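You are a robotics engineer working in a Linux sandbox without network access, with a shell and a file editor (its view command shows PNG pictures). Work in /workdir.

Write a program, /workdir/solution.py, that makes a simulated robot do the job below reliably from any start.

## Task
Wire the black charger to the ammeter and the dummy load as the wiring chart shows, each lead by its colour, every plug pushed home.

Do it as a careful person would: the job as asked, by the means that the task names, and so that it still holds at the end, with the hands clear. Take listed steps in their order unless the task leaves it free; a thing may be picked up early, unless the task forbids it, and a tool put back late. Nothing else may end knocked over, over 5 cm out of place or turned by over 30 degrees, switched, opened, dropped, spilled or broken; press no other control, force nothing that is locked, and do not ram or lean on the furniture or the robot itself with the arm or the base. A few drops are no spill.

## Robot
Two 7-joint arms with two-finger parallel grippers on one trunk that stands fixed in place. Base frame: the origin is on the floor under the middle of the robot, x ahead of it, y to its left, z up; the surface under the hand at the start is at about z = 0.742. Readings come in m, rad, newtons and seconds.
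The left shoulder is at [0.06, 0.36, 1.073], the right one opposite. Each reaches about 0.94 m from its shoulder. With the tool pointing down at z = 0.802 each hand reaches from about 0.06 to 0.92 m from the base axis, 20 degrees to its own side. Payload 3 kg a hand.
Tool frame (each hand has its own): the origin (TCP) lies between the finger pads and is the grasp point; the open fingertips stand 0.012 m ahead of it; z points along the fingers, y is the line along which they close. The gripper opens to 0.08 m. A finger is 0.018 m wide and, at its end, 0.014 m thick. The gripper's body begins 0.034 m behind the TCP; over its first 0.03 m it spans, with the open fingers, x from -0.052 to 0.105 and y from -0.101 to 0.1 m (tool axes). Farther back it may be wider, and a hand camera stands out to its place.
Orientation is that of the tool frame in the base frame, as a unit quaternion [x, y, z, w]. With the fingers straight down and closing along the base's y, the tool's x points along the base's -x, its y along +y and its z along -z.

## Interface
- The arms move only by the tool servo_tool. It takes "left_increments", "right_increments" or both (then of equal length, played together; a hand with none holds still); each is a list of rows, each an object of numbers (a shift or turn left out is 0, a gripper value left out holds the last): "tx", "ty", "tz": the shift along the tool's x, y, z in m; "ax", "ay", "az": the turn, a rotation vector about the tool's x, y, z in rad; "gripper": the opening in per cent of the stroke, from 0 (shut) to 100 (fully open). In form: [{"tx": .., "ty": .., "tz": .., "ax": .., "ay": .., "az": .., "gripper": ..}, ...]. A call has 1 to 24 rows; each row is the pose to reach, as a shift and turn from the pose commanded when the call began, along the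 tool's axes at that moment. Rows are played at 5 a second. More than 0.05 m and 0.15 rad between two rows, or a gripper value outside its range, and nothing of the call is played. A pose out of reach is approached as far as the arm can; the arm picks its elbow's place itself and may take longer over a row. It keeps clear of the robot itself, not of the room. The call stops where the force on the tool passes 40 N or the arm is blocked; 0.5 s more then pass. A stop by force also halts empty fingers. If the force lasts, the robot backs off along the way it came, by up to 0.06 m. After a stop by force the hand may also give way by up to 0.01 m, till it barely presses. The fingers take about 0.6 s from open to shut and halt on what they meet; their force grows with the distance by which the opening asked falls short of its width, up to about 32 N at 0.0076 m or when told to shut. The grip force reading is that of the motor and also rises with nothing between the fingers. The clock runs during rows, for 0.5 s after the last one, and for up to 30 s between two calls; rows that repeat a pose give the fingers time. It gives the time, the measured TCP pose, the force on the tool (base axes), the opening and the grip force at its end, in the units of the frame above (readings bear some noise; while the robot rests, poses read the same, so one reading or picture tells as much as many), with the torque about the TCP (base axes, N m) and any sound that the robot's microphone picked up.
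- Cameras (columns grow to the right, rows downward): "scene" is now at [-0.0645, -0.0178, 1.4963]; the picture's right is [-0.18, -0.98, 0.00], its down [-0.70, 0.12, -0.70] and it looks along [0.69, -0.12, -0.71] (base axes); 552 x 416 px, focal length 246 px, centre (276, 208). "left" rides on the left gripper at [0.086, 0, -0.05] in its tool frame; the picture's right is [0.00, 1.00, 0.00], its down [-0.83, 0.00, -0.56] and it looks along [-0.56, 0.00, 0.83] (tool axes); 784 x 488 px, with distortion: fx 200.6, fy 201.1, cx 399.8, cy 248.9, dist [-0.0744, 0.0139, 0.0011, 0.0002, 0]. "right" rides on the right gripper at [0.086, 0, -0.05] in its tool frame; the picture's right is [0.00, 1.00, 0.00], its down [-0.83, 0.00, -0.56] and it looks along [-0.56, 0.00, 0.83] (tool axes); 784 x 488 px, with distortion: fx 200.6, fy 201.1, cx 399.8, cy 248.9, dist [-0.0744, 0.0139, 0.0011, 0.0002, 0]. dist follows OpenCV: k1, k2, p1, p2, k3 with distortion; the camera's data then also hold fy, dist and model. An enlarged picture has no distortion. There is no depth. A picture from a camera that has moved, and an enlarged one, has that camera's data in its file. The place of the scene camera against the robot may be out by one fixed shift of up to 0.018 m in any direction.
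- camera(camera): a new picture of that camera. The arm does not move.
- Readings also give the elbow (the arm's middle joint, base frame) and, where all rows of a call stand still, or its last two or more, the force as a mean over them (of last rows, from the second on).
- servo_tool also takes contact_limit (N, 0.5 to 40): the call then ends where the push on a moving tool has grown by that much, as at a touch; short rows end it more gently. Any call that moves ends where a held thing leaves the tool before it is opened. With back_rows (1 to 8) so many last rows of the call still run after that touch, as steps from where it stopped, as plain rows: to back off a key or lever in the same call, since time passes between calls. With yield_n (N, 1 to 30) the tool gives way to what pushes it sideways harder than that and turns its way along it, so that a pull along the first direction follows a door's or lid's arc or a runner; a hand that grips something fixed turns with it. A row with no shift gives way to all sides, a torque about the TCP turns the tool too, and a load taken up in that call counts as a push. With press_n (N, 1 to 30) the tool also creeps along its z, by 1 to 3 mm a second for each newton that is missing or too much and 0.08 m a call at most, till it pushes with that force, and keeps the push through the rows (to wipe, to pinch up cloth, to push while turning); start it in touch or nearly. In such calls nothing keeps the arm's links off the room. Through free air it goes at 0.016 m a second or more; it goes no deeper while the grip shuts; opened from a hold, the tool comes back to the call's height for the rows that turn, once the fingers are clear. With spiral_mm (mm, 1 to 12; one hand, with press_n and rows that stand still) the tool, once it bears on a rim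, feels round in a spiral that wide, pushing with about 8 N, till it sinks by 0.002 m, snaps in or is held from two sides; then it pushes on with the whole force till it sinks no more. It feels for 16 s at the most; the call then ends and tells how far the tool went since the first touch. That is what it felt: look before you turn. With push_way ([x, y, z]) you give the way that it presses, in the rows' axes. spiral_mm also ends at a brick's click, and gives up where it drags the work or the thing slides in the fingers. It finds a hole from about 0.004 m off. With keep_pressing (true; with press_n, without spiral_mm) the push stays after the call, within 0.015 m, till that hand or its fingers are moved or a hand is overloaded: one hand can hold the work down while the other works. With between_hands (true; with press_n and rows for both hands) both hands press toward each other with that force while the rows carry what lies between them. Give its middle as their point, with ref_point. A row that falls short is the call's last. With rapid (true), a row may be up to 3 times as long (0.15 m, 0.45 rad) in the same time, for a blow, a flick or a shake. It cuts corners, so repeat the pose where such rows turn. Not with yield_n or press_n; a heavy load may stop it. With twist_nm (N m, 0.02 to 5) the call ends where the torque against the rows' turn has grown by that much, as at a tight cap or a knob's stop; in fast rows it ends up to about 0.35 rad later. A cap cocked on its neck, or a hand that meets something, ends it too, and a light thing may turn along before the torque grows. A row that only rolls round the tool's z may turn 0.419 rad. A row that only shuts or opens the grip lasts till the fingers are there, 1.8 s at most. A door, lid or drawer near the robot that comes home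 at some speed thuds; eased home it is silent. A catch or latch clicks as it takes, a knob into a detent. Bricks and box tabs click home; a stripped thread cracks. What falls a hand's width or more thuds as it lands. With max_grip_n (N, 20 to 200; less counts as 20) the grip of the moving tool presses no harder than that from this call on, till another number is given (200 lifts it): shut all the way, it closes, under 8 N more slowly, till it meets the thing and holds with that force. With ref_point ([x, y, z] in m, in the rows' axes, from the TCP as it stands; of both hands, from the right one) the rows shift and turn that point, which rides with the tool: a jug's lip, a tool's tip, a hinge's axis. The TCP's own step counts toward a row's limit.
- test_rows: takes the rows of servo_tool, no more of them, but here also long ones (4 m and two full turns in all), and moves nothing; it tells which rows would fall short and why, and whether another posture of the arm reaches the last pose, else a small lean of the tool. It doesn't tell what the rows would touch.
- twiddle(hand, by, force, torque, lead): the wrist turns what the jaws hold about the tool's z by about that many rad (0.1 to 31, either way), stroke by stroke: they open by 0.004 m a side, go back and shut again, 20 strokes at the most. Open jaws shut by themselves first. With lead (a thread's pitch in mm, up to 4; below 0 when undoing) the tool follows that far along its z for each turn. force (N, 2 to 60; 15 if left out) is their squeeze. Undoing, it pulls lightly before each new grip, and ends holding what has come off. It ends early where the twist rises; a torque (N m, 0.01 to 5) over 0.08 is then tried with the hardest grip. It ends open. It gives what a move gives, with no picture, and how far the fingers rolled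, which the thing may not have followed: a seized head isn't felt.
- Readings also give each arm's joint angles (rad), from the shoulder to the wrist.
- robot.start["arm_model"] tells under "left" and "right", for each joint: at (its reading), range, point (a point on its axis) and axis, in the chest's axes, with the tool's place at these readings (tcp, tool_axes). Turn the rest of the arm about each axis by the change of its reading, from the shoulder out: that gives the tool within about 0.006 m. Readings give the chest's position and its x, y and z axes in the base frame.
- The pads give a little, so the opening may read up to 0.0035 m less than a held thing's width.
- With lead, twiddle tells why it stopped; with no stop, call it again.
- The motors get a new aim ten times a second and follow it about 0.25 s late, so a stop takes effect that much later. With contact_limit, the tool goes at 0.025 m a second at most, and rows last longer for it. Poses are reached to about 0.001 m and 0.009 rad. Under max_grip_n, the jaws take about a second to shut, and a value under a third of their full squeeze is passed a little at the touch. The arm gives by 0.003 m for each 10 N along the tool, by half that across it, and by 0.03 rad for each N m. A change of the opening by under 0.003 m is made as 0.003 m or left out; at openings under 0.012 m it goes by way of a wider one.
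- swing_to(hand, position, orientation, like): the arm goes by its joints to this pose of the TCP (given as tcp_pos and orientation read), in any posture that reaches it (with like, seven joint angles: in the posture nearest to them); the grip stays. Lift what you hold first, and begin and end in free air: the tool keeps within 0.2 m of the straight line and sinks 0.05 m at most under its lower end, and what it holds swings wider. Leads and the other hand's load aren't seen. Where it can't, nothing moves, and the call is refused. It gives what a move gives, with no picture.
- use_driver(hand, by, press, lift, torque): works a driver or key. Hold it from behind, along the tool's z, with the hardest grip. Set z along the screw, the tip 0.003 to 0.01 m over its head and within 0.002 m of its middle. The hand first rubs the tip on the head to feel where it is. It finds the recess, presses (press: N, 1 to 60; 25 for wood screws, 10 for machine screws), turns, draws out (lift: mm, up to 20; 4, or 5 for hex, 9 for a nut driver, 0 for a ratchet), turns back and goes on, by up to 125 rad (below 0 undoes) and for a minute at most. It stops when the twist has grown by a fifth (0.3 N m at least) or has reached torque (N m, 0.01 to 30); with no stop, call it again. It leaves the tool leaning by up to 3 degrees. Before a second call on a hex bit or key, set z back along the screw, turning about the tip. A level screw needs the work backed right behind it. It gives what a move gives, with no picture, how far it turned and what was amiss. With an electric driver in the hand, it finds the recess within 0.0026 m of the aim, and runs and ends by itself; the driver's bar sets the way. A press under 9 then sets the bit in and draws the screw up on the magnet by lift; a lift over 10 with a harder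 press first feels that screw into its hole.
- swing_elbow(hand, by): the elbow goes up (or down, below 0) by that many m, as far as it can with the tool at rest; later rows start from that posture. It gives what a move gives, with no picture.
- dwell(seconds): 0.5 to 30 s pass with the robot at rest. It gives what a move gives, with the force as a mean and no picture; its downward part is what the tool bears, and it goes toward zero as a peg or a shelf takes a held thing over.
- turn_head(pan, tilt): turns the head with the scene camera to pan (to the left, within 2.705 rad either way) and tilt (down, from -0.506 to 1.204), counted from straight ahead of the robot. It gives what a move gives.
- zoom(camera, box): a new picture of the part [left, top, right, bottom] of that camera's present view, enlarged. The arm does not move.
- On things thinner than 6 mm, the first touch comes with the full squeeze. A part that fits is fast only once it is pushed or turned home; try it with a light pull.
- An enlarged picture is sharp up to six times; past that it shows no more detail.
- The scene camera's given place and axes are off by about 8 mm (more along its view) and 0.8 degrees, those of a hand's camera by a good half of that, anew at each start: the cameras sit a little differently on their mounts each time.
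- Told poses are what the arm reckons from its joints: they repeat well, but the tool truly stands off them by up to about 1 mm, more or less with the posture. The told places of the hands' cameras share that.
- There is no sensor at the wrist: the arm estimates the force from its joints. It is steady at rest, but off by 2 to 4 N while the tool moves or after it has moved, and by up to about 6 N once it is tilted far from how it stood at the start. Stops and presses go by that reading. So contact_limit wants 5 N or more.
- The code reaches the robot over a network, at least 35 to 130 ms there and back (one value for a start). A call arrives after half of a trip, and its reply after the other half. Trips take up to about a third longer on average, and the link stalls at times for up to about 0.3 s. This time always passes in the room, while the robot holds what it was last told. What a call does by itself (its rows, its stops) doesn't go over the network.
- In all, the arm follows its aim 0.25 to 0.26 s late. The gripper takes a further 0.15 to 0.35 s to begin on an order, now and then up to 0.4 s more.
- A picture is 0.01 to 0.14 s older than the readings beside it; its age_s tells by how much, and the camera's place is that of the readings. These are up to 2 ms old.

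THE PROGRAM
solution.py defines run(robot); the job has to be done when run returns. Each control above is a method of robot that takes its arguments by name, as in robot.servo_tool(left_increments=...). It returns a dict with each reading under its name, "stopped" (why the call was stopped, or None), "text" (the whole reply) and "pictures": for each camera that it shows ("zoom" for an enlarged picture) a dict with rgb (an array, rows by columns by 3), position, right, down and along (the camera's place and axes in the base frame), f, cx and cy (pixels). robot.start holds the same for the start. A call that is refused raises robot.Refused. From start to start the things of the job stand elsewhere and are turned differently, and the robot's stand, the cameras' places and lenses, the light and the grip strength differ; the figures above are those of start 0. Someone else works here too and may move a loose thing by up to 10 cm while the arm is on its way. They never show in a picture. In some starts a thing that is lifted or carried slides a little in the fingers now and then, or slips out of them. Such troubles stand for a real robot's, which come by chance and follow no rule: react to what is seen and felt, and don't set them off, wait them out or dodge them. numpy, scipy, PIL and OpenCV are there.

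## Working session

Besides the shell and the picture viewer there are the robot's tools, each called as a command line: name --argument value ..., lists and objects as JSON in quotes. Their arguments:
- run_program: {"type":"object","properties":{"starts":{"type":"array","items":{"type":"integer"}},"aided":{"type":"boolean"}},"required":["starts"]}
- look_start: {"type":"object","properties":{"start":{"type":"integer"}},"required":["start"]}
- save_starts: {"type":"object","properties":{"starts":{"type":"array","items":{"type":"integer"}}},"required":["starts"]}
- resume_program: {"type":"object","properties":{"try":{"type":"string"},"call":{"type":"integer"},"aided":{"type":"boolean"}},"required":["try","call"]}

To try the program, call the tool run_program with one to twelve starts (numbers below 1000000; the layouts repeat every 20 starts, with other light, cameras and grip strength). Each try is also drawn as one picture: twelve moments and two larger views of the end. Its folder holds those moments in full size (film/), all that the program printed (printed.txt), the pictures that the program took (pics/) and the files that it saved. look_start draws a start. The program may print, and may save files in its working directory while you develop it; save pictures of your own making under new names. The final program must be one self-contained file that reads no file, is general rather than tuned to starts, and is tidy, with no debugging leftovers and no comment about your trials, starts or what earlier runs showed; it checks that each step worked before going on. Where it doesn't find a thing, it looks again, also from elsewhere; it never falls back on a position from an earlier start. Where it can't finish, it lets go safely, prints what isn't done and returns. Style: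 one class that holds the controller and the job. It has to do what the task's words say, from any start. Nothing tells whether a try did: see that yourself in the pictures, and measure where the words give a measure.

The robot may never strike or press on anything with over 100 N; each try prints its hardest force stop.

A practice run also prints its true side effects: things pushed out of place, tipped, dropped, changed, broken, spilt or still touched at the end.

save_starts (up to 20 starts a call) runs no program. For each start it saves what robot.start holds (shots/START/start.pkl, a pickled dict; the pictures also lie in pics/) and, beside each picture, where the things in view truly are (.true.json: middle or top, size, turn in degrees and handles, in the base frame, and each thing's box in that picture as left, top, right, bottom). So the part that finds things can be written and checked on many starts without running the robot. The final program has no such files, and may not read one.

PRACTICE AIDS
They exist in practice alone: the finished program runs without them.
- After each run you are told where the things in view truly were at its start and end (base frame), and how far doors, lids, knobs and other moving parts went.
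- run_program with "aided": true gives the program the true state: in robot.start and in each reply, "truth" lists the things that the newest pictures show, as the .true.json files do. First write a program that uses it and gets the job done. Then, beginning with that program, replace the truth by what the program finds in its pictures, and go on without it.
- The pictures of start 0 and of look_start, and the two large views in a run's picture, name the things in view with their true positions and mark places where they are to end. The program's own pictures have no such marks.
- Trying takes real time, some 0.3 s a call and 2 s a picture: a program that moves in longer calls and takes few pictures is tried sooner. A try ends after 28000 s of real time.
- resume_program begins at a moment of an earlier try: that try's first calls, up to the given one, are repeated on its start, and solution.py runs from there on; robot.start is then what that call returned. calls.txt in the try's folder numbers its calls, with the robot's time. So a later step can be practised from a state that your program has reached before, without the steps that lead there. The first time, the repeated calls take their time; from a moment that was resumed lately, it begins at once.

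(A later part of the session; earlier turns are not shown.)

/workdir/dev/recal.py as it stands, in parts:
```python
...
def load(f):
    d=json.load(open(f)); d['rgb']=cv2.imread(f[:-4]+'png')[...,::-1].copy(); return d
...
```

```bash
cd /workdir; cp solution.py dev/bak/final_c.py; awk 'length>138' solution.py | wc -l; python3 -m pyflakes solution.py 2>&1 | head; python3 -c "import ast;ast.parse(open('solution.py').read())"; diff dev/bak/final_b.py solution.py
```

```text
0
python3.13: No module named pyflakes
976a977,981
>     def agreeing(self, sightings):
>         """The sightings that lie off their expected places as another one does, since lettering can pass for a ring."""
>         offsets = [s.point - self.socket(s.device, s.colour) for s in sightings]
>         return [s for s, own in zip(sightings, offsets) if sum(np.linalg.norm(own - other) < 0.004 for other in offsets) > 1]
> 
996c1001
<     def calibrate(self):
---
>     def calibrate(self, farther):
1000c1005
<             x = min(self.places[device][0] for device in devices)
---
>             x = min(self.places[device][0] for device in devices) - farther
1012c1017
<                 seen = self.sight_rings(view, self.places, 0.014 if own < 12 else 0.008)
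---
>                 seen = self.agreeing(self.sight_rings(view, self.places, 0.014 if own < 12 else 0.008))
1017a1023,1038
>         for device, place in self.places.items():
>             misses = [np.linalg.norm(self.project(s.view, self.socket(device, s.colour)) - s.pixel) * s.metres
>                       for s in sightings if s.device == device]
>             if len(misses) < 4 or np.median(misses) > 0.0015 or abs(place[2] - TABLE - SOCKET_HEIGHT) > 0.003:
>                 raise Setback(f"the sightings of the {device} don't agree")
> 
>     def survey(self):
>         """Finds the devices and measures their places. If that fails, it begins afresh from other viewpoints."""
>         for farther in (0, 0.02, -0.015, 0.035):
>             self.places, self.mount = {}, {hand: np.zeros(6) for hand in HANDS}
>             try:
>                 self.find_devices()
>                 return self.calibrate(farther)
>             except self.troubles as trouble:
>                 print("Trying again:", trouble)
>         raise Setback("the devices' places couldn't be measured")
1832,1833c1853
<             self.find_devices()
<             self.calibrate()
---
>             self.survey()
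```

run_program --starts '[138,140,141,142,143,144,146,147,148,149,150,159]' --aided false

```text
start 138: the program ran to its end; ended at 955 s after 427 calls; force stops 0; side effects: none; picture: runs/054_start138/film.png
truly, at the start (base frame, m): red test lead middle [0.264, -0.323, 0.742]; red banana plug middle [0.283, -0.174, 0.748], turned 179.0 degrees; red banana plug middle [0.327, -0.187, 0.748], turned -174.0 degrees; black test lead middle [0.453, -0.337, 0.744]; black banana plug middle [0.41, -0.193, 0.748], turned -80.0 degrees; black banana plug middle [0.456, -0.186, 0.748], turned -75.0 degrees; yellow test lead middle [0.466, 0.186, 0.744]; yellow banana plug middle [0.435, 0.063, 0.748], turned -128.0 degrees; yellow banana plug middle [0.472, 0.036, 0.748], turned -122.0 degrees; green test lead middle [0.324, 0.124, 0.744]; green banana plug middle [0.325, -0.026, 0.748], turned -80.0 degrees; green banana plug middle [0.371, -0.019, 0.748], turned -81.0 degrees; tested charger middle [0.713, 0.149, 0.786], turned -92.0 degrees; brown return box left lid wing middle [0.559, -0.46, 0.741], turned to 0.0 degrees (shut 90.0, open 0.0); brown return box left back ear middle [0.493, -0.449, 0.741], turned to 0.0 degrees (shut 90.0, open 0.0); box leaflet middle [0.808, -0.55, 0.873], turned -90.0 degrees
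truly, at the end (base frame, m): red test lead middle [0.423, 0.05, 0.762]; red banana plug middle [0.543, -0.001, 0.783], turned -110.0 degrees; red banana plug middle [0.573, 0.109, 0.784], turned 86.0 degrees; black test lead middle [0.486, -0.043, 0.772]; black banana plug middle [0.544, -0.244, 0.784], turned -98.0 degrees; black banana plug middle [0.574, 0.153, 0.784], turned 69.0 degrees; yellow test lead middle [0.413, -0.088, 0.755]; yellow banana plug middle [0.542, -0.049, 0.783], turned 59.0 degrees; yellow banana plug middle [0.543, -0.156, 0.784], turned -90.0 degrees; green test lead middle [0.488, 0.013, 0.763]; green banana plug middle [0.575, 0.197, 0.784], turned -160.0 degrees; green banana plug middle [0.543, -0.2, 0.784], turned 94.0 degrees; brown return box front wall middle [0.358, -0.55, 0.741], turned to -0.0 degrees (shut 90.0, open 0.0); blue bus bar middle [0.379, 0.455, 0.755], turned 93.0 degrees; brown return box wall top middle [0.335, -0.55, 0.741], turned to 0.0 degrees (shut 90.0, open 0.0); brown return box inner wall middle [0.313, -0.55, 0.741], turned to 0.0 degrees (shut 90.0, open 0.0)
truly, parts that move: brown return box left lid wing turns from 90 (shut) to 0 (open) degrees: 0 at the start, 0 to 0 on the way, 0 at the end; brown return box left back ear turns from 90 (shut) to 0 (open) degrees: 0 at the start, 0 to 0 on the way, 0 at the end; brown return box front wall turns from 90 (shut) to 0 (open) degrees: -0 at the start, -0 to -0 on the way, -0 at the end; brown return box wall top turns from 90 (shut) to 0 (open) degrees: -0 at the start, -0 to -0 on the way, 0 at the end; brown return box inner wall turns from 90 (shut) to 0 (open) degrees: -0 at the start, -0 to -0 on the way, 0 at the end; brown return box left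 front ear turns from 90 (shut) to 0 (open) degrees: 0 at the start, 0 to 0 on the way, -0 at the end; brown return box left side turns from 90 (shut) to 0 (open) degrees: -0 at the start, -0 to -0 on the way, -0 at the end

start 140: the program ran to its end; ended at 1201 s after 520 calls; force stops 2, the hardest at 40 N; side effects: none; picture: runs/054_start140/film.png
truly, at the start (base frame, m): red test lead middle [0.657, -0.365, 0.745]; red banana plug middle [0.647, -0.215, 0.748], turned 99.0 degrees; red banana plug middle [0.691, -0.219, 0.748], turned 86.0 degrees; black test lead middle [0.654, -0.269, 0.745]; black banana plug middle [0.597, -0.131, 0.748], turned -112.0 degrees; black banana plug middle [0.641, -0.119, 0.748], turned -72.0 degrees; yellow test lead middle [0.583, 0.113, 0.744]; yellow banana plug middle [0.624, -0.029, 0.748], turned -90.0 degrees; yellow banana plug middle [0.667, -0.013, 0.748], turned -65.0 degrees; green test lead middle [0.523, 0.155, 0.745]; green banana plug middle [0.5, 0.0, 0.748], turned -74.0 degrees; green banana plug middle [0.541, 0.012, 0.748], turned 53.0 degrees; brown return box left front ear middle [0.557, -0.499, 0.741], turned to -0.0 degrees (shut 90.0, open 0.0); brown return box left side middle [0.626, -0.499, 0.741], turned to 0.0 degrees (shut 90.0, open 0.0); nut spinner middle [0.649, 0.312, 0.757], turned 0.0 degrees; brown return box left back ear middle [0.693, -0.499, 0.741], turned to 0.0 degrees (shut 90.0, open 0.0)
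truly, at the end (base frame, m): red test lead middle [0.684, -0.089, 0.769]; red banana plug middle [0.743, -0.051, 0.784], turned -123.0 degrees; red banana plug middle [0.764, 0.044, 0.784], turned 102.0 degrees; black test lead middle [0.686, -0.117, 0.769]; black banana plug middle [0.755, 0.087, 0.784], turned 102.0 degrees; black banana plug middle [0.744, -0.294, 0.784], turned -90.0 degrees; yellow test lead middle [0.606, -0.158, 0.757]; yellow banana plug middle [0.743, -0.206, 0.783], turned 82.0 degrees; yellow banana plug middle [0.743, -0.099, 0.784], turned 82.0 degrees; green test lead middle [0.673, -0.08, 0.772]; green banana plug middle [0.747, 0.13, 0.784], turned -75.0 degrees; green banana plug middle [0.743, -0.25, 0.784], turned 150.0 degrees; brown return box inner wall middle [0.514, -0.605, 0.741], turned to 0.0 degrees (shut 90.0, open 0.0); brown return box wall top middle [0.536, -0.604, 0.741], turned to 0.0 degrees (shut 90.0, open 0.0); brown return box left front ear middle [0.557, -0.504, 0.741], turned to -0.0 degrees (shut 90.0, open 0.0); brown return box front wall middle [0.558, -0.604, 0.741], turned to -0.0 degrees (shut 90.0, open 0.0)
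truly, parts that move: brown return box left front ear turns from 90 (shut) to 0 (open) degrees: -0 at the start, -0 to -0 on the way, -0 at the end; brown return box left side turns from 90 (shut) to 0 (open) degrees: 0 at the start, 0 to 0 on the way, -0 at the end; brown return box left back ear turns from 90 (shut) to 0 (open) degrees: 0 at the start, 0 to 0 on the way, 0 at the end; brown return box left lid wing turns from 90 (shut) to 0 (open) degrees: 0 at the start, 0 to 0 on the way, 0 at the end; brown return box inner wall turns from 90 (shut) to 0 (open) degrees: 0 at the start, 0 to 0 on the way, 0 at the end; brown return box wall top turns from 90 (shut) to 0 (open) degrees: -0 at the start, -0 to -0 on the way, 0 at the end; brown return box front wall turns from 90 (shut) to 0 (open) degrees: -0 at the start, -0 to -0 on the way, -0 at the end
Trying again: the black plug didn't go into the load
Trying again: the red plug didn't go into the ammeter
Trying again: the fingers didn't close on the black plug
Trying again: the black plug didn't go into the load

start 141: the program ran to its end; ended at 754 s after 352 calls; force stops 0; side effects: none; picture: runs/054_start141/film.png
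truly, at the start (base frame, m): red test lead middle [0.476, -0.313, 0.744]; red banana plug middle [0.482, -0.163, 0.748], turned -92.0 degrees; red banana plug middle [0.527, -0.171, 0.748], turned -70.0 degrees; black test lead middle [0.52, -0.341, 0.745]; black banana plug middle [0.582, -0.205, 0.748], turned -39.0 degrees; black banana plug middle [0.621, -0.229, 0.748], turned -105.0 degrees; yellow test lead middle [0.579, 0.078, 0.744]; yellow banana plug middle [0.572, -0.073, 0.748], turned -83.0 degrees; yellow banana plug middle [0.618, -0.068, 0.748], turned -84.0 degrees; green test lead middle [0.42, 0.141, 0.742]; green banana plug middle [0.447, -0.007, 0.748], turned -65.0 degrees; green banana plug middle [0.491, 0.008, 0.748], turned -2.0 degrees; tested charger middle [0.825, 0.115, 0.786], turned -83.0 degrees; nut spinner middle [0.599, 0.312, 0.757], turned 0.0 degrees; brown return box left front ear middle [0.507, -0.499, 0.741], turned to -0.0 degrees (shut 90.0, open 0.0); brown return box left side middle [0.576, -0.499, 0.741], turned to 0.0 degrees (shut 90.0, open 0.0)
truly, at the end (base frame, m): red test lead middle [0.561, -0.032, 0.76]; red banana plug middle [0.693, -0.051, 0.784], turned -87.0 degrees; red banana plug middle [0.693, 0.054, 0.784], turned 98.0 degrees; black test lead middle [0.586, -0.104, 0.761]; black banana plug middle [0.688, 0.098, 0.784], turned 104.0 degrees; black banana plug middle [0.692, -0.294, 0.783], turned -138.0 degrees; yellow test lead middle [0.551, -0.136, 0.756]; yellow banana plug middle [0.693, -0.206, 0.784], turned -87.0 degrees; yellow banana plug middle [0.692, -0.099, 0.784], turned 78.0 degrees; green test lead middle [0.61, -0.058, 0.772]; green banana plug middle [0.682, 0.142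, 0.784], turned -120.0 degrees; green banana plug middle [0.694, -0.25, 0.784], turned -91.0 degrees; brown return box inner wall middle [0.463, -0.6, 0.741], turned to 0.0 degrees (shut 90.0, open 0.0); brown return box left front ear middle [0.507, -0.499, 0.741], turned to -0.0 degrees (shut 90.0, open 0.0); brown return box wall top middle [0.485, -0.6, 0.741], turned to -0.0 degrees (shut 90.0, open 0.0); brown return box front wall middle [0.508, -0.6, 0.741], turned to -0.0 degrees (shut 90.0, open 0.0)
truly, parts that move: brown return box left front ear turns from 90 (shut) to 0 (open) degrees: -0 at the start, -0 to -0 on the way, -0 at the end; brown return box left side turns from 90 (shut) to 0 (open) degrees: 0 at the start, 0 to 0 on the way, 0 at the end; brown return box left back ear turns from 90 (shut) to 0 (open) degrees: 0 at the start, 0 to 0 on the way, 0 at the end; brown return box left lid wing turns from 90 (shut) to 0 (open) degrees: 0 at the start, 0 to 0 on the way, 0 at the end; brown return box inner wall turns from 90 (shut) to 0 (open) degrees: 0 at the start, 0 to 0 on the way, 0 at the end; brown return box wall top turns from 90 (shut) to 0 (open) degrees: -0 at the start, -0 to -0 on the way, -0 at the end; brown return box front wall turns from 90 (shut) to 0 (open) degrees: -0 at the start, -0 to -0 on the way, -0 at the end
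Trying again: the black plug didn't go into the charger

start 142: the program ran to its end; ended at 872 s after 377 calls; force stops 0; side effects: none; picture: runs/054_start142/film.png
truly, at the start (base frame, m): red test lead middle [0.483, -0.193, 0.744]; red banana plug middle [0.413, -0.06, 0.748], turned -73.0 degrees; red banana plug middle [0.456, -0.045, 0.748], turned -58.0 degrees; black test lead middle [0.545, -0.161, 0.744]; black banana plug middle [0.51, -0.014, 0.748], turned -81.0 degrees; black banana plug middle [0.556, -0.011, 0.748], turned -83.0 degrees; yellow test lead middle [0.581, 0.26, 0.744]; yellow banana plug middle [0.563, 0.111, 0.748], turned -88.0 degrees; yellow banana plug middle [0.608, 0.112, 0.748], turned -89.0 degrees; green test lead middle [0.444, 0.327, 0.744]; green banana plug middle [0.451, 0.177, 0.748], turned -79.0 degrees; green banana plug middle [0.496, 0.187, 0.748], turned -77.0 degrees; tested charger middle [0.777, 0.203, 0.786], turned -90.0 degrees; brown return box left lid wing middle [0.659, -0.41, 0.741], turned to 0.0 degrees (shut 90.0, open 0.0); brown return box left back ear middle [0.593, -0.399, 0.741], turned to 0.0 degrees (shut 90.0, open 0.0); nut spinner middle [0.55, 0.412, 0.757], turned 0.0 degrees
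truly, at the end (base frame, m): red test lead middle [0.554, 0.019, 0.769]; red banana plug middle [0.638, 0.159, 0.784], turned 51.0 degrees; red banana plug middle [0.643, 0.049, 0.784], turned 97.0 degrees; black test lead middle [0.553, -0.005, 0.758]; black banana plug middle [0.637, 0.203, 0.784], turned 111.0 degrees; black banana plug middle [0.644, -0.194, 0.784], turned -103.0 degrees; yellow test lead middle [0.501, -0.032, 0.756]; yellow banana plug middle [0.642, -0.106, 0.784], turned 74.0 degrees; yellow banana plug middle [0.643, 0.001, 0.784], turned 63.0 degrees; green test lead middle [0.545, 0.049, 0.76]; green banana plug middle [0.643, -0.15, 0.784], turned 149.0 degrees; green banana plug middle [0.637, 0.247, 0.784], turned -57.0 degrees; brown return box inner wall middle [0.413, -0.5, 0.741], turned to 0.0 degrees (shut 90.0, open 0.0); brown return box wall top middle [0.435, -0.5, 0.741], turned to -0.0 degrees (shut 90.0, open 0.0); blue bus bar middle [0.479, 0.505, 0.755], turned 93.0 degrees; brown return box front wall middle [0.458, -0.5, 0.741], turned to -0.0 degrees (shut 90.0, open 0.0)
truly, parts that move: brown return box left lid wing turns from 90 (shut) to 0 (open) degrees: 0 at the start, 0 to 0 on the way, 0 at the end; brown return box left back ear turns from 90 (shut) to 0 (open) degrees: 0 at the start, 0 to 0 on the way, 0 at the end; brown return box left side turns from 90 (shut) to 0 (open) degrees: 0 at the start, 0 to 0 on the way, 0 at the end; brown return box inner wall turns from 90 (shut) to 0 (open) degrees: 0 at the start, 0 to 0 on the way, 0 at the end; brown return box wall top turns from 90 (shut) to 0 (open) degrees: -0 at the start, -0 to -0 on the way, -0 at the end; brown return box front wall turns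 from 90 (shut) to 0 (open) degrees: -0 at the start, -0 to -0 on the way, -0 at the end; brown return box right front ear turns from 90 (shut) to 0 (open) degrees: -0 at the start, -0 to -0 on the way, -0 at the end; brown return box left front ear turns from 90 (shut) to 0 (open) degrees: -0 at the start, -0 to -0 on the way, -0 at the end

start 143: the program ran to its end; ended at 823 s after 357 calls; force stops 0; side effects: none; picture: runs/054_start143/film.png
truly, at the start (base frame, m): red test lead middle [0.429, -0.234, 0.743]; red banana plug middle [0.453, -0.086, 0.748], turned -179.0 degrees; red banana plug middle [0.497, -0.1, 0.748], turned -163.0 degrees; black test lead middle [0.601, -0.204, 0.744]; black banana plug middle [0.624, -0.055, 0.748], turned -107.0 degrees; black banana plug middle [0.668, -0.069, 0.748], turned -109.0 degrees; yellow test lead middle [0.542, 0.191, 0.745]; yellow banana plug middle [0.559, 0.041, 0.748], turned -84.0 degrees; yellow banana plug middle [0.603, 0.054, 0.748], turned -71.0 degrees; green test lead middle [0.485, 0.162, 0.745]; green banana plug middle [0.435, 0.017, 0.748], turned -122.0 degrees; green banana plug middle [0.482, 0.015, 0.748], turned -138.0 degrees; brown return box left side middle [0.576, -0.449, 0.741], turned to 0.0 degrees (shut 90.0, open 0.0); brown return box left front ear middle [0.507, -0.449, 0.741], turned to -0.0 degrees (shut 90.0, open 0.0); brown return box left back ear middle [0.643, -0.449, 0.741], turned to 0.0 degrees (shut 90.0, open 0.0); brown return box left lid wing middle [0.709, -0.459, 0.741], turned to 0.0 degrees (shut 90.0, open 0.0)
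truly, at the end (base frame, m): red test lead middle [0.537, 0.057, 0.76]; red banana plug middle [0.665, 0.092, 0.784], turned 86.0 degrees; red banana plug middle [0.693, -0.001, 0.784], turned -82.0 degrees; black test lead middle [0.6, -0.061, 0.765]; black banana plug middle [0.693, -0.244, 0.784], turned -134.0 degrees; black banana plug middle [0.658, 0.135, 0.784], turned 111.0 degrees; yellow test lead middle [0.573, -0.043, 0.757]; yellow banana plug middle [0.694, -0.156, 0.784], turned -80.0 degrees; yellow banana plug middle [0.693, -0.049, 0.784], turned -84.0 degrees; green test lead middle [0.582, -0.02, 0.765]; green banana plug middle [0.651, 0.179, 0.784], turned 50.0 degrees; green banana plug middle [0.694, -0.2, 0.784], turned -85.0 degrees; brown return box inner wall middle [0.463, -0.55, 0.741], turned to 0.0 degrees (shut 90.0, open 0.0); brown return box wall top middle [0.485, -0.55, 0.741], turned to -0.0 degrees (shut 90.0, open 0.0); brown return box front wall middle [0.508, -0.55, 0.741], turned to -0.0 degrees (shut 90.0, open 0.0); brown return box left front ear middle [0.507, -0.449, 0.741], turned to -0.0 degrees (shut 90.0, open 0.0)
truly, parts that move: brown return box left side turns from 90 (shut) to 0 (open) degrees: 0 at the start, 0 to 0 on the way, 0 at the end; brown return box left front ear turns from 90 (shut) to 0 (open) degrees: -0 at the start, -0 to -0 on the way, -0 at the end; brown return box left back ear turns from 90 (shut) to 0 (open) degrees: 0 at the start, 0 to 0 on the way, 0 at the end; brown return box left lid wing turns from 90 (shut) to 0 (open) degrees: 0 at the start, 0 to 0 on the way, 0 at the end; brown return box inner wall turns from 90 (shut) to 0 (open) degrees: 0 at the start, 0 to 0 on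 the way, 0 at the end; brown return box wall top turns from 90 (shut) to 0 (open) degrees: -0 at the start, -0 to -0 on the way, -0 at the end; brown return box front wall turns from 90 (shut) to 0 (open) degrees: -0 at the start, -0 to -0 on the way, -0 at the end

start 144: the program ran to its end; ended at 1336 s after 610 calls; force stops 0; side effects: none; picture: runs/054_start144/film.png
truly, at the start (base frame, m): red test lead middle [0.323, -0.371, 0.744]; red banana plug middle [0.332, -0.221, 0.748], turned -94.0 degrees; red banana plug middle [0.377, -0.231, 0.748], turned -101.0 degrees; black test lead middle [0.472, -0.331, 0.744]; black banana plug middle [0.462, -0.209, 0.748], turned -55.0 degrees; black banana plug middle [0.502, -0.186, 0.748], turned -68.0 degrees; yellow test lead middle [0.399, 0.136, 0.744]; yellow banana plug middle [0.426, -0.012, 0.748], turned -72.0 degrees; yellow banana plug middle [0.47, 0.004, 0.748], turned -70.0 degrees; green test lead middle [0.449, 0.045, 0.745]; green banana plug middle [0.413, -0.098, 0.748], turned -88.0 degrees; green banana plug middle [0.459, -0.102, 0.748], turned -95.0 degrees; tested charger middle [0.696, 0.109, 0.786], turned -76.0 degrees; brown return box left lid wing middle [0.56, -0.51, 0.741], turned to 0.0 degrees (shut 90.0, open 0.0); brown return box left back ear middle [0.493, -0.499, 0.741], turned to 0.0 degrees (shut 90.0, open 0.0); brown return box left side middle [0.426, -0.499, 0.741], turned to 0.0 degrees (shut 90.0, open 0.0)
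truly, at the end (base frame, m): red test lead middle [0.42, -0.019, 0.756]; red banana plug middle [0.543, -0.051, 0.783], turned 110.0 degrees; red banana plug middle [0.572, 0.033, 0.784], turned 104.0 degrees; black test lead middle [0.471, -0.116, 0.772]; black banana plug middle [0.544, -0.294, 0.784], turned -131.0 degrees; black banana plug middle [0.561, 0.076, 0.784], turned 104.0 degrees; yellow test lead middle [0.429, -0.08, 0.761]; yellow banana plug middle [0.543, -0.206, 0.783], turned 79.0 degrees; yellow banana plug middle [0.543, -0.099, 0.783], turned 78.0 degrees; green test lead middle [0.463, -0.05, 0.77]; green banana plug middle [0.55, 0.119, 0.784], turned -169.0 degrees; green banana plug middle [0.543, -0.25, 0.783], turned 74.0 degrees; brown return box left front ear middle [0.357, -0.5, 0.741], turned to -0.0 degrees (shut 90.0, open 0.0); brown return box left side middle [0.426, -0.499, 0.741], turned to 0.0 degrees (shut 90.0, open 0.0); brown return box front wall middle [0.358, -0.6, 0.741], turned to -0.0 degrees (shut 90.0, open 0.0); brown return box wall top middle [0.335, -0.6, 0.741], turned to 0.0 degrees (shut 90.0, open 0.0)
truly, parts that move: brown return box left lid wing turns from 90 (shut) to 0 (open) degrees: 0 at the start, 0 to 0 on the way, 0 at the end; brown return box left back ear turns from 90 (shut) to 0 (open) degrees: 0 at the start, 0 to 0 on the way, 0 at the end; brown return box left side turns from 90 (shut) to 0 (open) degrees: 0 at the start, 0 to 0 on the way, 0 at the end; brown return box left front ear turns from 90 (shut) to 0 (open) degrees: -0 at the start, -0 to -0 on the way, -0 at the end; brown return box front wall turns from 90 (shut) to 0 (open) degrees: -0 at the start, -0 to -0 on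 the way, -0 at the end; brown return box wall top turns from 90 (shut) to 0 (open) degrees: -0 at the start, -0 to -0 on the way, 0 at the end; brown return box inner wall turns from 90 (shut) to 0 (open) degrees: 0 at the start, 0 to 0 on the way, 0 at the end
Trying again: other leads lie over the yellow plug
Trying again: other leads lie over the black plug
Trying again: a cable is caught
Trying again: other leads lie over the green plug
Trying again: other leads lie over the green plug
Trying again: other leads lie over the green plug

start 146: the program ran to its end; ended at 1020 s after 468 calls; force stops 0; side effects: none; picture: runs/054_start146/film.png
truly, at the start (base frame, m): red test lead middle [0.435, -0.104, 0.744]; red banana plug middle [0.368, 0.031, 0.748], turned -72.0 degrees; red banana plug middle [0.412, 0.045, 0.748], turned -74.0 degrees; black test lead middle [0.565, -0.218, 0.744]; black banana plug middle [0.525, -0.073, 0.748], turned -82.0 degrees; black banana plug middle [0.571, -0.068, 0.748], turned -90.0 degrees; yellow test lead middle [0.511, 0.23, 0.744]; yellow banana plug middle [0.482, 0.083, 0.748], turned -92.0 degrees; yellow banana plug middle [0.528, 0.081, 0.748], turned -93.0 degrees; green test lead middle [0.363, 0.358, 0.744]; green banana plug middle [0.376, 0.208, 0.748], turned -76.0 degrees; green banana plug middle [0.42, 0.219, 0.748], turned -77.0 degrees; tested charger middle [0.705, 0.241, 0.786], turned -90.0 degrees; nut spinner middle [0.499, 0.462, 0.757], turned 0.0 degrees; cream insulating barrier middle [0.574, 0.555, 0.753], turned -93.0 degrees; red bus bar middle [0.494, 0.555, 0.755], turned -87.0 degrees
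truly, at the end (base frame, m): red test lead middle [0.459, 0.098, 0.76]; red banana plug middle [0.593, 0.099, 0.784], turned 71.0 degrees; red banana plug middle [0.567, 0.196, 0.784], turned 30.0 degrees; black test lead middle [0.479, 0.043, 0.759]; black banana plug middle [0.566, 0.24, 0.784], turned 146.0 degrees; black banana plug middle [0.593, -0.144, 0.784], turned 102.0 degrees; yellow test lead middle [0.516, 0.073, 0.758]; yellow banana plug middle [0.593, 0.051, 0.784], turned 114.0 degrees; yellow banana plug middle [0.593, -0.056, 0.784], turned 87.0 degrees; green test lead middle [0.478, 0.089, 0.761]; green banana plug middle [0.593, -0.1, 0.784], turned 178.0 degrees; green banana plug middle [0.567, 0.284, 0.784], turned 44.0 degrees; blue bus bar middle [0.429, 0.555, 0.755], turned 93.0 degrees; brown return box inner wall middle [0.362, -0.468, 0.741], turned to 0.0 degrees (shut 90.0, open 0.0); brown return box wall top middle [0.384, -0.467, 0.741], turned to 0.0 degrees (shut 90.0, open 0.0); brown return box right front ear middle [0.41, -0.566, 0.742], turned to 0.0 degrees (shut 90.0, open 0.0)
truly, parts that move: brown return box left back ear turns from 90 (shut) to 0 (open) degrees: 0 at the start, 0 to 0 on the way, 0 at the end; brown return box right front ear turns from 90 (shut) to 0 (open) degrees: -0 at the start, -0 to -0 on the way, 0 at the end; brown return box inner wall turns from 90 (shut) to 0 (open) degrees: 0 at the start, 0 to 0 on the way, 0 at the end; brown return box wall top turns from 90 (shut) to 0 (open) degrees: -0 at the start, -0 to -0 on the way, 0 at the end; brown return box front wall turns from 90 (shut) to 0 (open) degrees: -0 at the start, -0 to -0 on the way, -0 at the end; brown return box left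 side turns from 90 (shut) to 0 (open) degrees: 0 at the start, 0 to 0 on the way, 0 at the end; brown return box left lid wing turns from 90 (shut) to 0 (open) degrees: 0 at the start, 0 to 0 on the way, 0 at the end; brown return box left front ear turns from 90 (shut) to 0 (open) degrees: -0 at the start, -0 to -0 on the way, 0 at the end
Trying again: no green plug lies where one seemed to be
Trying again: no green plug lies where one seemed to be
Trying again: the plug has slid too far in the fingers
Trying again: other leads lie over the red plug

start 147: the program ran to its end; ended at 856 s after 389 calls; force stops 0; side effects: none; picture: runs/054_start147/film.png
truly, at the start (base frame, m): red test lead middle [0.535, -0.299, 0.744]; red banana plug middle [0.486, -0.157, 0.748], turned -76.0 degrees; red banana plug middle [0.531, -0.149, 0.748], turned -79.0 degrees; black test lead middle [0.663, -0.173, 0.744]; black banana plug middle [0.612, -0.032, 0.748], turned -78.0 degrees; black banana plug middle [0.657, -0.023, 0.748], turned -79.0 degrees; yellow test lead middle [0.566, 0.123, 0.744]; yellow banana plug middle [0.507, -0.019, 0.748], turned -96.0 degrees; yellow banana plug middle [0.553, -0.022, 0.748], turned -97.0 degrees; green test lead middle [0.464, 0.2, 0.744]; green banana plug middle [0.467, 0.049, 0.748], turned -80.0 degrees; green banana plug middle [0.512, 0.057, 0.748], turned -87.0 degrees; brown return box left front ear middle [0.507, -0.399, 0.741], turned to -0.0 degrees (shut 90.0, open 0.0); brown return box left side middle [0.576, -0.399, 0.741], turned to -0.0 degrees (shut 90.0, open 0.0); brown return box left back ear middle [0.643, -0.399, 0.741], turned to 0.0 degrees (shut 90.0, open 0.0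); nut spinner middle [0.599, 0.412, 0.757], turned 0.0 degrees
truly, at the end (base frame, m): red test lead middle [0.571, 0.066, 0.76]; red banana plug middle [0.724, 0.149, 0.784], turned 92.0 degrees; red banana plug middle [0.693, 0.049, 0.784], turned 96.0 degrees; black test lead middle [0.625, -0.015, 0.767]; black banana plug middle [0.693, -0.194, 0.784], turned 111.0 degrees; black banana plug middle [0.722, 0.192, 0.784], turned 95.0 degrees; yellow test lead middle [0.634, 0.021, 0.756]; yellow banana plug middle [0.693, 0.001, 0.784], turned 110.0 degrees; yellow banana plug middle [0.693, -0.106, 0.784], turned -94.0 degrees; green test lead middle [0.604, 0.045, 0.76]; green banana plug middle [0.693, -0.15, 0.784], turned 51.0 degrees; green banana plug middle [0.719, 0.236, 0.784], turned 65.0 degrees; brown return box inner wall middle [0.465, -0.505, 0.741], turned to 0.0 degrees (shut 90.0, open 0.0); brown return box wall top middle [0.487, -0.505, 0.741], turned to 0.0 degrees (shut 90.0, open 0.0); brown return box front wall middle [0.509, -0.505, 0.741], turned to -0.0 degrees (shut 90.0, open 0.0); blue bus bar middle [0.529, 0.505, 0.755], turned 93.0 degrees
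truly, parts that move: brown return box left front ear turns from 90 (shut) to 0 (open) degrees: -0 at the start, -0 to -0 on the way, 0 at the end; brown return box left side turns from 90 (shut) to 0 (open) degrees: -0 at the start, -0 to -0 on the way, -0 at the end; brown return box left back ear turns from 90 (shut) to 0 (open) degrees: 0 at the start, 0 to 0 on the way, 0 at the end; brown return box inner wall turns from 90 (shut) to 0 (open) degrees: -0 at the start, -0 to -0 on the way, 0 at the end; brown return box wall top turns from 90 (shut) to 0 (open) degrees: -0 at the start, -0 to -0 on the way, 0 at the end; brown return box front wall turns from 90 (shut) to 0 (open) degrees: -0 at the start, -0 to -0 on the way, -0 at the end; brown return box right front ear turns from 90 (shut) to 0 (open) degrees: -0 at the start, -0 to -0 on the way, -0 at the end; brown return box left lid wing turns from 90 (shut) to 0 (open) degrees: 0 at the start, 0 to 0 on the way, 0 at the end

start 148: the program ran to its end; ended at 1074 s after 474 calls; force stops 0; side effects: none; picture: runs/054_start148/film.png
truly, at the start (base frame, m): red test lead middle [0.405, -0.127, 0.744]; red banana plug middle [0.392, 0.023, 0.748], turned -93.0 degrees; red banana plug middle [0.438, 0.02, 0.748], turned -95.0 degrees; black test lead middle [0.59, -0.233, 0.744]; black banana plug middle [0.509, -0.106, 0.748], turned -72.0 degrees; black banana plug middle [0.551, -0.088, 0.748], turned -74.0 degrees; yellow test lead middle [0.62, 0.238, 0.744]; yellow banana plug middle [0.508, 0.138, 0.748], turned -129.0 degrees; yellow banana plug middle [0.544, 0.109, 0.748], turned -130.0 degrees; green test lead middle [0.497, 0.397, 0.744]; green banana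 plug middle [0.498, 0.247, 0.748], turned -88.0 degrees; green banana plug middle [0.544, 0.254, 0.748], turned -84.0 degrees; brown return box left front ear middle [0.457, -0.35, 0.741], turned to -0.0 degrees (shut 90.0, open 0.0); brown return box left side middle [0.526, -0.349, 0.741], turned to 0.0 degrees (shut 90.0, open 0.0); tested charger middle [0.725, 0.246, 0.786], turned -86.0 degrees; nut spinner middle [0.556, 0.452, 0.758], turned 1.0 degrees
truly, at the end (base frame, m): red test lead middle [0.474, 0.148, 0.758]; red banana plug middle [0.589, 0.19, 0.784], turned 102.0 degrees; red banana plug middle [0.643, 0.099, 0.783], turned -93.0 degrees; black test lead middle [0.511, 0.033, 0.761]; black banana plug middle [0.587, 0.234, 0.784], turned 115.0 degrees; black banana plug middle [0.643, -0.144, 0.784], turned 90.0 degrees; yellow test lead middle [0.536, -0.027, 0.758]; yellow banana plug middle [0.643, -0.056, 0.784], turned 103.0 degrees; yellow banana plug middle [0.643, 0.051, 0.784], turned 62.0 degrees; green test lead middle [0.513, 0.089, 0.759]; green banana plug middle [0.643, -0.1, 0.783], turned 80.0 degrees; green banana plug middle [0.584, 0.278, 0.784], turned -50.0 degrees; brown return box inner wall middle [0.414, -0.451, 0.741], turned to 0.0 degrees (shut 90.0, open 0.0); brown return box wall top middle [0.436, -0.451, 0.741], turned to 0.0 degrees (shut 90.0, open 0.0); brown return box right front ear middle [0.457, -0.552, 0.742], turned to 0.0 degrees (shut 90.0, open 0.0); blue bus bar middle [0.479, 0.556, 0.755], turned 91.0 degrees
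truly, parts that move: brown return box left front ear turns from 90 (shut) to 0 (open) degrees: -0 at the start, -0 to -0 on the way, -0 at the end; brown return box left side turns from 90 (shut) to 0 (open) degrees: 0 at the start, 0 to 0 on the way, 0 at the end; brown return box left back ear turns from 90 (shut) to 0 (open) degrees: 0 at the start, 0 to 0 on the way, 0 at the end; brown return box inner wall turns from 90 (shut) to 0 (open) degrees: 0 at the start, 0 to 0 on the way, 0 at the end; brown return box right front ear turns from 90 (shut) to 0 (open) degrees: -0 at the start, -0 to -0 on the way, 0 at the end; brown return box wall top turns from 90 (shut) to 0 (open) degrees: -0 at the start, -0 to -0 on the way, 0 at the end; brown return box front wall turns from 90 (shut) to 0 (open) degrees: -0 at the start, -0 to -0 on the way, -0 at the end; brown return box left lid wing turns from 90 (shut) to 0 (open) degrees: 0 at the start, 0 to 0 on the way, 0 at the end
Trying again: a cable is caught

start 149: the program ran to its end; ended at 1039 s after 451 calls; force stops 0; side effects: none; picture: runs/054_start149/film.png
truly, at the start (base frame, m): red test lead middle [0.435, -0.178, 0.743]; red banana plug middle [0.448, -0.028, 0.748], turned -113.0 degrees; red banana plug middle [0.493, -0.039, 0.748], turned -106.0 degrees; black test lead middle [0.577, -0.104, 0.744]; black banana plug middle [0.633, 0.036, 0.748], turned -119.0 degrees; black banana plug middle [0.673, 0.013, 0.748], turned -121.0 degrees; yellow test lead middle [0.604, 0.34, 0.744]; yellow banana plug middle [0.613, 0.19, 0.748], turned -77.0 degrees; yellow banana plug middle [0.658, 0.199, 0.748], turned -78.0 degrees; green test lead middle [0.53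, 0.235, 0.744]; green banana plug middle [0.519, 0.085, 0.748], turned -85.0 degrees; green banana plug middle [0.564, 0.089, 0.748], turned -86.0 degrees; brown return box left back ear middle [0.643, -0.299, 0.741], turned to 0.0 degrees (shut 90.0, open 0.0); brown return box left side middle [0.576, -0.299, 0.741], turned to 0.0 degrees (shut 90.0, open 0.0); brown return box left lid wing middle [0.709, -0.309, 0.741], turned to 0.0 degrees (shut 90.0, open 0.0); brown return box left front ear middle [0.507, -0.299, 0.741], turned to -0.0 degrees (shut 90.0, open 0.0)
truly, at the end (base frame, m): red test lead middle [0.557, 0.194, 0.76]; red banana plug middle [0.693, 0.149, 0.784], turned -92.0 degrees; red banana plug middle [0.694, 0.263, 0.784], turned 97.0 degrees; black test lead middle [0.596, 0.118, 0.757]; black banana plug middle [0.687, 0.306, 0.783], turned -86.0 degrees; black banana plug middle [0.692, -0.094, 0.783], turned 101.0 degrees; yellow test lead middle [0.622, 0.127, 0.768]; yellow banana plug middle [0.693, 0.101, 0.784], turned -73.0 degrees; yellow banana plug middle [0.693, -0.006, 0.784], turned 67.0 degrees; green test lead middle [0.593, 0.152, 0.759]; green banana plug middle [0.693, -0.05, 0.784], turned -84.0 degrees; green banana plug middle [0.68, 0.35, 0.784], turned -81.0 degrees; brown return box right front ear middle [0.509, -0.506, 0.741], turned to -0.0 degrees (shut 90.0, open 0.0); brown return box inner wall middle [0.464, -0.406, 0.741], turned to 0.0 degrees (shut 90.0, open 0.0); brown return box wall top middle [0.486, -0.406, 0.741], turned to 0.0 degrees (shut 90.0, open 0.0); brown return box front wall middle [0.508, -0.406, 0.741], turned to -0.0 degrees (shut 90.0, open 0.0)
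truly, parts that move: brown return box left back ear turns from 90 (shut) to 0 (open) degrees: 0 at the start, 0 to 0 on the way, 0 at the end; brown return box left side turns from 90 (shut) to 0 (open) degrees: 0 at the start, 0 to 0 on the way, -0 at the end; brown return box left lid wing turns from 90 (shut) to 0 (open) degrees: 0 at the start, 0 to 0 on the way, 0 at the end; brown return box left front ear turns from 90 (shut) to 0 (open) degrees: -0 at the start, -0 to -0 on the way, 0 at the end; brown return box right front ear turns from 90 (shut) to 0 (open) degrees: -0 at the start, -0 to -0 on the way, -0 at the end; brown return box inner wall turns from 90 (shut) to 0 (open) degrees: 0 at the start, 0 to 0 on the way, 0 at the end; brown return box wall top turns from 90 (shut) to 0 (open) degrees: -0 at the start, -0 to -0 on the way, 0 at the end; brown return box front wall turns from 90 (shut) to 0 (open) degrees: -0 at the start, -0 to -0 on the way, -0 at the end
Trying again: other leads lie over the yellow plug
Trying again: a cable is caught
Trying again: the right arm fell short of its aim

start 150: the program ran to its end; ended at 783 s after 351 calls; force stops 0; side effects: none; picture: runs/054_start150/film.png
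truly, at the start (base frame, m): red test lead middle [0.371, -0.153, 0.742]; red banana plug middle [0.421, -0.012, 0.748], turned -125.0 degrees; red banana plug middle [0.462, -0.033, 0.748], turned 168.0 degrees; black test lead middle [0.602, -0.242, 0.744]; black banana plug middle [0.514, -0.12, 0.748], turned -68.0 degrees; black banana plug middle [0.554, -0.099, 0.748], turned -67.0 degrees; yellow test lead middle [0.572, 0.315, 0.744]; yellow banana plug middle [0.516, 0.175, 0.748], turned -102.0 degrees; yellow banana plug middle [0.561, 0.165, 0.748], turned -103.0 degrees; green test lead middle [0.458, 0.241, 0.744]; green banana plug middle [0.419, 0.095, 0.748], turned -96.0 degrees; green banana plug middle [0.465, 0.09, 0.748], turned -97.0 degrees; tested charger middle [0.798, 0.258, 0.786], turned -76.0 degrees; nut spinner middle [0.549, 0.462, 0.757], turned 0.0 degrees; brown return box left side middle [0.526, -0.349, 0.741], turned to 0.0 degrees (shut 90.0, open 0.0); brown return box left front ear middle [0.457, -0.349, 0.741], turned to -0.0 degrees (shut 90.0, open 0.0)
truly, at the end (base frame, m): red test lead middle [0.515, 0.144, 0.757]; red banana plug middle [0.673, 0.183, 0.784], turned 104.0 degrees; red banana plug middle [0.643, 0.099, 0.784], turned -117.0 degrees; black test lead middle [0.567, 0.037, 0.772]; black banana plug middle [0.643, -0.144, 0.784], turned -96.0 degrees; black banana plug middle [0.663, 0.226, 0.784], turned 104.0 degrees; yellow test lead middle [0.513, 0.024, 0.757]; yellow banana plug middle [0.643, 0.051, 0.784], turned 36.0 degrees; yellow banana plug middle [0.643, -0.056, 0.783], turned 83.0 degrees; green test lead middle [0.539, 0.077, 0.762]; green banana plug middle [0.643, -0.1,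 0.783], turned 20.0 degrees; green banana plug middle [0.653, 0.268, 0.784], turned -169.0 degrees; brown return box inner wall middle [0.417, -0.447, 0.741], turned to 0.0 degrees (shut 90.0, open 0.0); brown return box right front ear middle [0.455, -0.55, 0.742], turned to 0.0 degrees (shut 90.0, open 0.0); brown return box wall top middle [0.439, -0.448, 0.741], turned to 0.0 degrees (shut 90.0, open 0.0); blue bus bar middle [0.479, 0.555, 0.755], turned 93.0 degrees
truly, parts that move: brown return box left side turns from 90 (shut) to 0 (open) degrees: 0 at the start, 0 to 0 on the way, 0 at the end; brown return box left front ear turns from 90 (shut) to 0 (open) degrees: -0 at the start, -0 to -0 on the way, -0 at the end; brown return box left back ear turns from 90 (shut) to 0 (open) degrees: 0 at the start, 0 to 0 on the way, 0 at the end; brown return box inner wall turns from 90 (shut) to 0 (open) degrees: 0 at the start, 0 to 0 on the way, 0 at the end; brown return box right front ear turns from 90 (shut) to 0 (open) degrees: -0 at the start, -0 to -0 on the way, 0 at the end; brown return box wall top turns from 90 (shut) to 0 (open) degrees: -0 at the start, -0 to -0 on the way, 0 at the end; brown return box front wall turns from 90 (shut) to 0 (open) degrees: -0 at the start, -0 to -0 on the way, -0 at the end; brown return box left lid wing turns from 90 (shut) to 0 (open) degrees: 0 at the start, 0 to 0 on the way, 0 at the end
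Trying again: the fingers didn't close on the green plug
Trying again: there is no room to grip the black plug

start 159: the program ran to its end; ended at 860 s after 372 calls; force stops 0; side effects: none; picture: runs/054_start159/film.png
truly, at the start (base frame, m): red test lead middle [0.473, -0.286, 0.744]; red banana plug middle [0.389, -0.161, 0.748], turned -55.0 degrees; red banana plug middle [0.431, -0.142, 0.748], turned -37.0 degrees; black test lead middle [0.529, -0.268, 0.745]; black banana plug middle [0.542, -0.116, 0.748], turned -148.0 degrees; black banana plug middle [0.585, -0.132, 0.748], turned -151.0 degrees; yellow test lead middle [0.602, 0.114, 0.744]; yellow banana plug middle [0.584, -0.036, 0.748], turned -88.0 degrees; yellow banana plug middle [0.63, -0.034, 0.748], turned -88.0 degrees; green test lead middle [0.356, 0.117, 0.74]; green banana plug middle [0.386, -0.03, 0.748], turned -60.0 degrees; green banana plug middle [0.429, -0.014, 0.748], turned 9.0 degrees; nut spinner middle [0.549, 0.412, 0.757], turned 0.0 degrees; blue bus bar middle [0.479, 0.505, 0.755], turned 93.0 degrees; brown return box left back ear middle [0.593, -0.399, 0.741], turned to 0.0 degrees (shut 90.0, open 0.0); brown return box left side middle [0.526, -0.399, 0.741], turned to -0.0 degrees (shut 90.0, open 0.0)
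truly, at the end (base frame, m): red test lead middle [0.533, 0.058, 0.762]; red banana plug middle [0.643, 0.049, 0.784], turned 169.0 degrees; red banana plug middle [0.679, 0.13, 0.784], turned 104.0 degrees; black test lead middle [0.544, -0.013, 0.763]; black banana plug middle [0.668, 0.173, 0.784], turned 104.0 degrees; black banana plug middle [0.643, -0.194, 0.784], turned 175.0 degrees; yellow test lead middle [0.517, -0.017, 0.757]; yellow banana plug middle [0.643, 0.001, 0.784], turned -83.0 degrees; yellow banana plug middle [0.643, -0.106, 0.784], turned 97.0 degrees; green test lead middle [0.541, 0.025, 0.764]; green banana plug middle [0.644, -0.15, 0.784], turned -75.0 degrees; green banana plug middle [0.657, 0.216, 0.784], turned 175.0 degrees; brown return box inner wall middle [0.413, -0.501, 0.741], turned to 0.0 degrees (shut 90.0, open 0.0); brown return box wall top middle [0.435, -0.501, 0.741], turned to 0.0 degrees (shut 90.0, open 0.0); brown return box front wall middle [0.457, -0.501, 0.741], turned to -0.0 degrees (shut 90.0, open 0.0); blue bus bar middle [0.479, 0.505, 0.755], turned 93.0 degrees
truly, parts that move: brown return box left back ear turns from 90 (shut) to 0 (open) degrees: 0 at the start, 0 to 0 on the way, 0 at the end; brown return box left side turns from 90 (shut) to 0 (open) degrees: -0 at the start, -0 to -0 on the way, -0 at the end; brown return box inner wall turns from 90 (shut) to 0 (open) degrees: -0 at the start, -0 to -0 on the way, 0 at the end; brown return box wall top turns from 90 (shut) to 0 (open) degrees: -0 at the start, -0 to -0 on the way, 0 at the end; brown return box front wall turns from 90 (shut) to 0 (open) degrees: -0 at the start, -0 to -0 on the way, -0 at the end; brown return box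 right front ear turns from 90 (shut) to 0 (open) degrees: 0 at the start, 0 to 0 on the way, -0 at the end; brown return box left front ear turns from 90 (shut) to 0 (open) degrees: 0 at the start, 0 to 0 on the way, 0 at the end; brown return box left lid wing turns from 90 (shut) to 0 (open) degrees: 0 at the start, 0 to 0 on the way, 0 at the end
```

```bash
cd /workdir; cmp solution.py dev/bak/final_c.py && echo "solution.py is the tested build"; grep -c "^class " solution.py; grep -nE "open\(|pickle|imwrite|imread|truth|np\.(save|load)|start [0-9]|trial|TODO|debug" solution.py; grep -n "print(" solution.py; grep -n "#" solution.py | grep -v "\-\-\-\-"; for d in runs/054_*; do echo "$d: retries $(grep -c 'Trying again' $d/printed.txt), not done $(grep -cE 'Not done|Giving up' $d/printed.txt)"; done; ls runs/054_start146 runs/054_start146/film; python3 - <<'E'
import json,glob
for n in (6,0,7,9):
    for f in sorted(glob.glob(f'/workdir/shots/{n}/pics/*.true.json')):
        d=json.load(open(f)); L=d if isinstance(d,list) else d.get('things',d)
        for t in L:
            if isinstance(t,dict) and 'inner wall' in str(t.get('name')): print(n,f.split('/')[-1],t.get('name'),t.get('middle'))
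E
```

```text
solution.py is the tested build
1
1037:                print("Trying again:", trouble)
1842:                print("Trying again:", trouble)
1856:            print("Giving up:", trouble)
1861:            print(f"Not done: the {colour} lead isn't plugged into the {device}.")
17:APRON, APRON_SIDE = 0.30, 0.35  # the free bench reaches this far in front of the panels, and to either side
19:# The wiring chart: every lead joins the two sockets of its own colour.
26:# Width, depth and height of each case, and how far left of its middle the sockets sit.
34:HANDLE_LENGTH, HANDLE_RADIUS = 0.095, 0.016  # of the nut spinner that lies beside the work
35:# How a thin cable shifts the red, green and blue of the bench behind it.
38:# A plug is measured from its shoulder, the face that meets the panel.
48:ON_EDGES = 0.0138     # with a wider opening the fingers hold a plug by its edges
49:GRIP_BACK = 0.022     # the tool's middle grips this far behind a plug's shoulder
50:GRIP_LIFT = 0.0045    # the fingertips stay this high, above any cable that lies beside the plug
51:GRIP_OPEN = 0.027     # opening with which the fingers go round a plug
52:PINCH_OPEN = 0.018    # and round a cable
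53:LEAD_REACH = 0.40     # a plug is never laid farther than this from its seated twin
54:OPEN_GROUND = 0.12    # this far from the cases a plug can be gripped however it is turned
55:SNAP_JUMP = 0.0025    # a plug that snaps fully home jumps ahead by at least this much
56:GIVE = 0.0003         # metres that the arm gives for a newton
58:Setback = RuntimeError  # a step didn't work; the job looks afresh and plans again
runs/054_start138: retries 0, not done 0
runs/054_start140: retries 4, not done 0
runs/054_start141: retries 1, not done 0
runs/054_start142: retries 0, not done 0
runs/054_start143: retries 0, not done 0
runs/054_start144: retries 6, not done 0
runs/054_start146: retries 4, not done 0
runs/054_start147: retries 0, not done 0
runs/054_start148: retries 1, not done 0
runs/054_start149: retries 3, not done 0
runs/054_start150: retries 2, not done 0
runs/054_start159: retries 0, not done 0
runs/054_start146:
calls.txt
film
film.png
pics
printed.txt
solution.py

runs/054_start146/film:
00_0s.png
01_40s.png
02_72s.png
03_114s.png
04_163s.png
05_231s.png
06_302s.png
07_432s.png
08_624s.png
09_815s.png
10_905s.png
11_1020s.pnggrep: warning: stray \ before -
grep: warning: stray \ before -
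grep: warning: stray \ before -
```

```bash
cd /workdir; python3 - <<'E'
import numpy as np
# plug middles at the end (from the run's reply); charger: red, black, green, then its true middle and turn at the start where told
R={138:([(.573,.109),(.574,.153),(.575,.197)],(.713,.149,-92),[.543,.544,.542,.543,.543],.543),
140:([(.764,.044),(.755,.087),(.747,.130)],None,[.743,.744,.743,.743,.743],.743),
141:([(.693,.054),(.688,.098),(.682,.142)],(.825,.115,-83),[.693,.692,.693,.692,.694],.693),
142:([(.638,.159),(.637,.203),(.637,.247)],(.777,.203,-90),[.643,.644,.642,.643,.643],.643),
143:([(.665,.092),(.658,.135),(.651,.179)],None,[.693,.693,.694,.693,.694],.693),
144:([(.572,.033),(.561,.076),(.550,.119)],(.696,.109,-76),[.543,.544,.543,.543,.543],.543),
146:([(.567,.196),(.566,.240),(.567,.284)],(.705,.241,-90),[.593]*5,.593),
147:([(.724,.149),(.722,.192),(.719,.236)],None,[.693]*5,.693),
148:([(.589,.190),(.587,.234),(.584,.278)],(.725,.246,-86),[.643]*5,.643),
149:([(.694,.263),(.687,.306),(.680,.350)],None,[.693,.692,.693,.693,.693],.693),
150:([(.673,.183),(.663,.226),(.653,.268)],(.798,.258,-76),[.643]*5,.643),
159:([(.679,.130),(.668,.173),(.657,.216)],None,[.643,.643,.643,.643,.644],.643)}
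for n,(p,c,f,x) in R.items():
    p=np.array(p); u=(p[2]-p[0])/np.linalg.norm(p[2]-p[0]); h=np.array([u[1],-u[0]])
    s=f'{n}: fixed panels within {np.abs(np.array(f)-x).max()*1000:.0f} mm; charger plugs out of line by {abs((p[1]-p[0])@h)*1000:.1f} mm'
    if c:
        a=np.radians(c[2]+90); s+='; gap to home %s mm'%np.round(((np.array(c[:2])-p)@[np.cos(a),np.sin(a)]-0.1385)*1000,1)
    print(s)
E
```

```text
138: fixed panels within 1 mm; charger plugs out of line by 0.0 mm; gap to home [0.  0.6 1.1] mm
140: fixed panels within 1 mm; charger plugs out of line by 0.5 mm
141: fixed panels within 1 mm; charger plugs out of line by 0.5 mm; gap to home [-0.  -0.4  0.1] mm
142: fixed panels within 1 mm; charger plugs out of line by 0.5 mm; gap to home [0.5 1.5 1.5] mm
143: fixed panels within 1 mm; charger plugs out of line by 0.1 mm
144: fixed panels within 1 mm; charger plugs out of line by 0.0 mm; gap to home [0.2 0.5 0.7] mm
146: fixed panels within 0 mm; charger plugs out of line by 1.0 mm; gap to home [-0.5  0.5 -0.5] mm
147: fixed panels within 0 mm; charger plugs out of line by 0.5 mm
148: fixed panels within 0 mm; charger plugs out of line by 0.5 mm; gap to home [ 1.1  0.  -0.1] mm
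149: fixed panels within 1 mm; charger plugs out of line by 0.1 mm
150: fixed panels within 0 mm; charger plugs out of line by 0.1 mm; gap to home [ 0.9  0.2 -0.2] mm
159: fixed panels within 1 mm; charger plugs out of line by 0.0 mm
```

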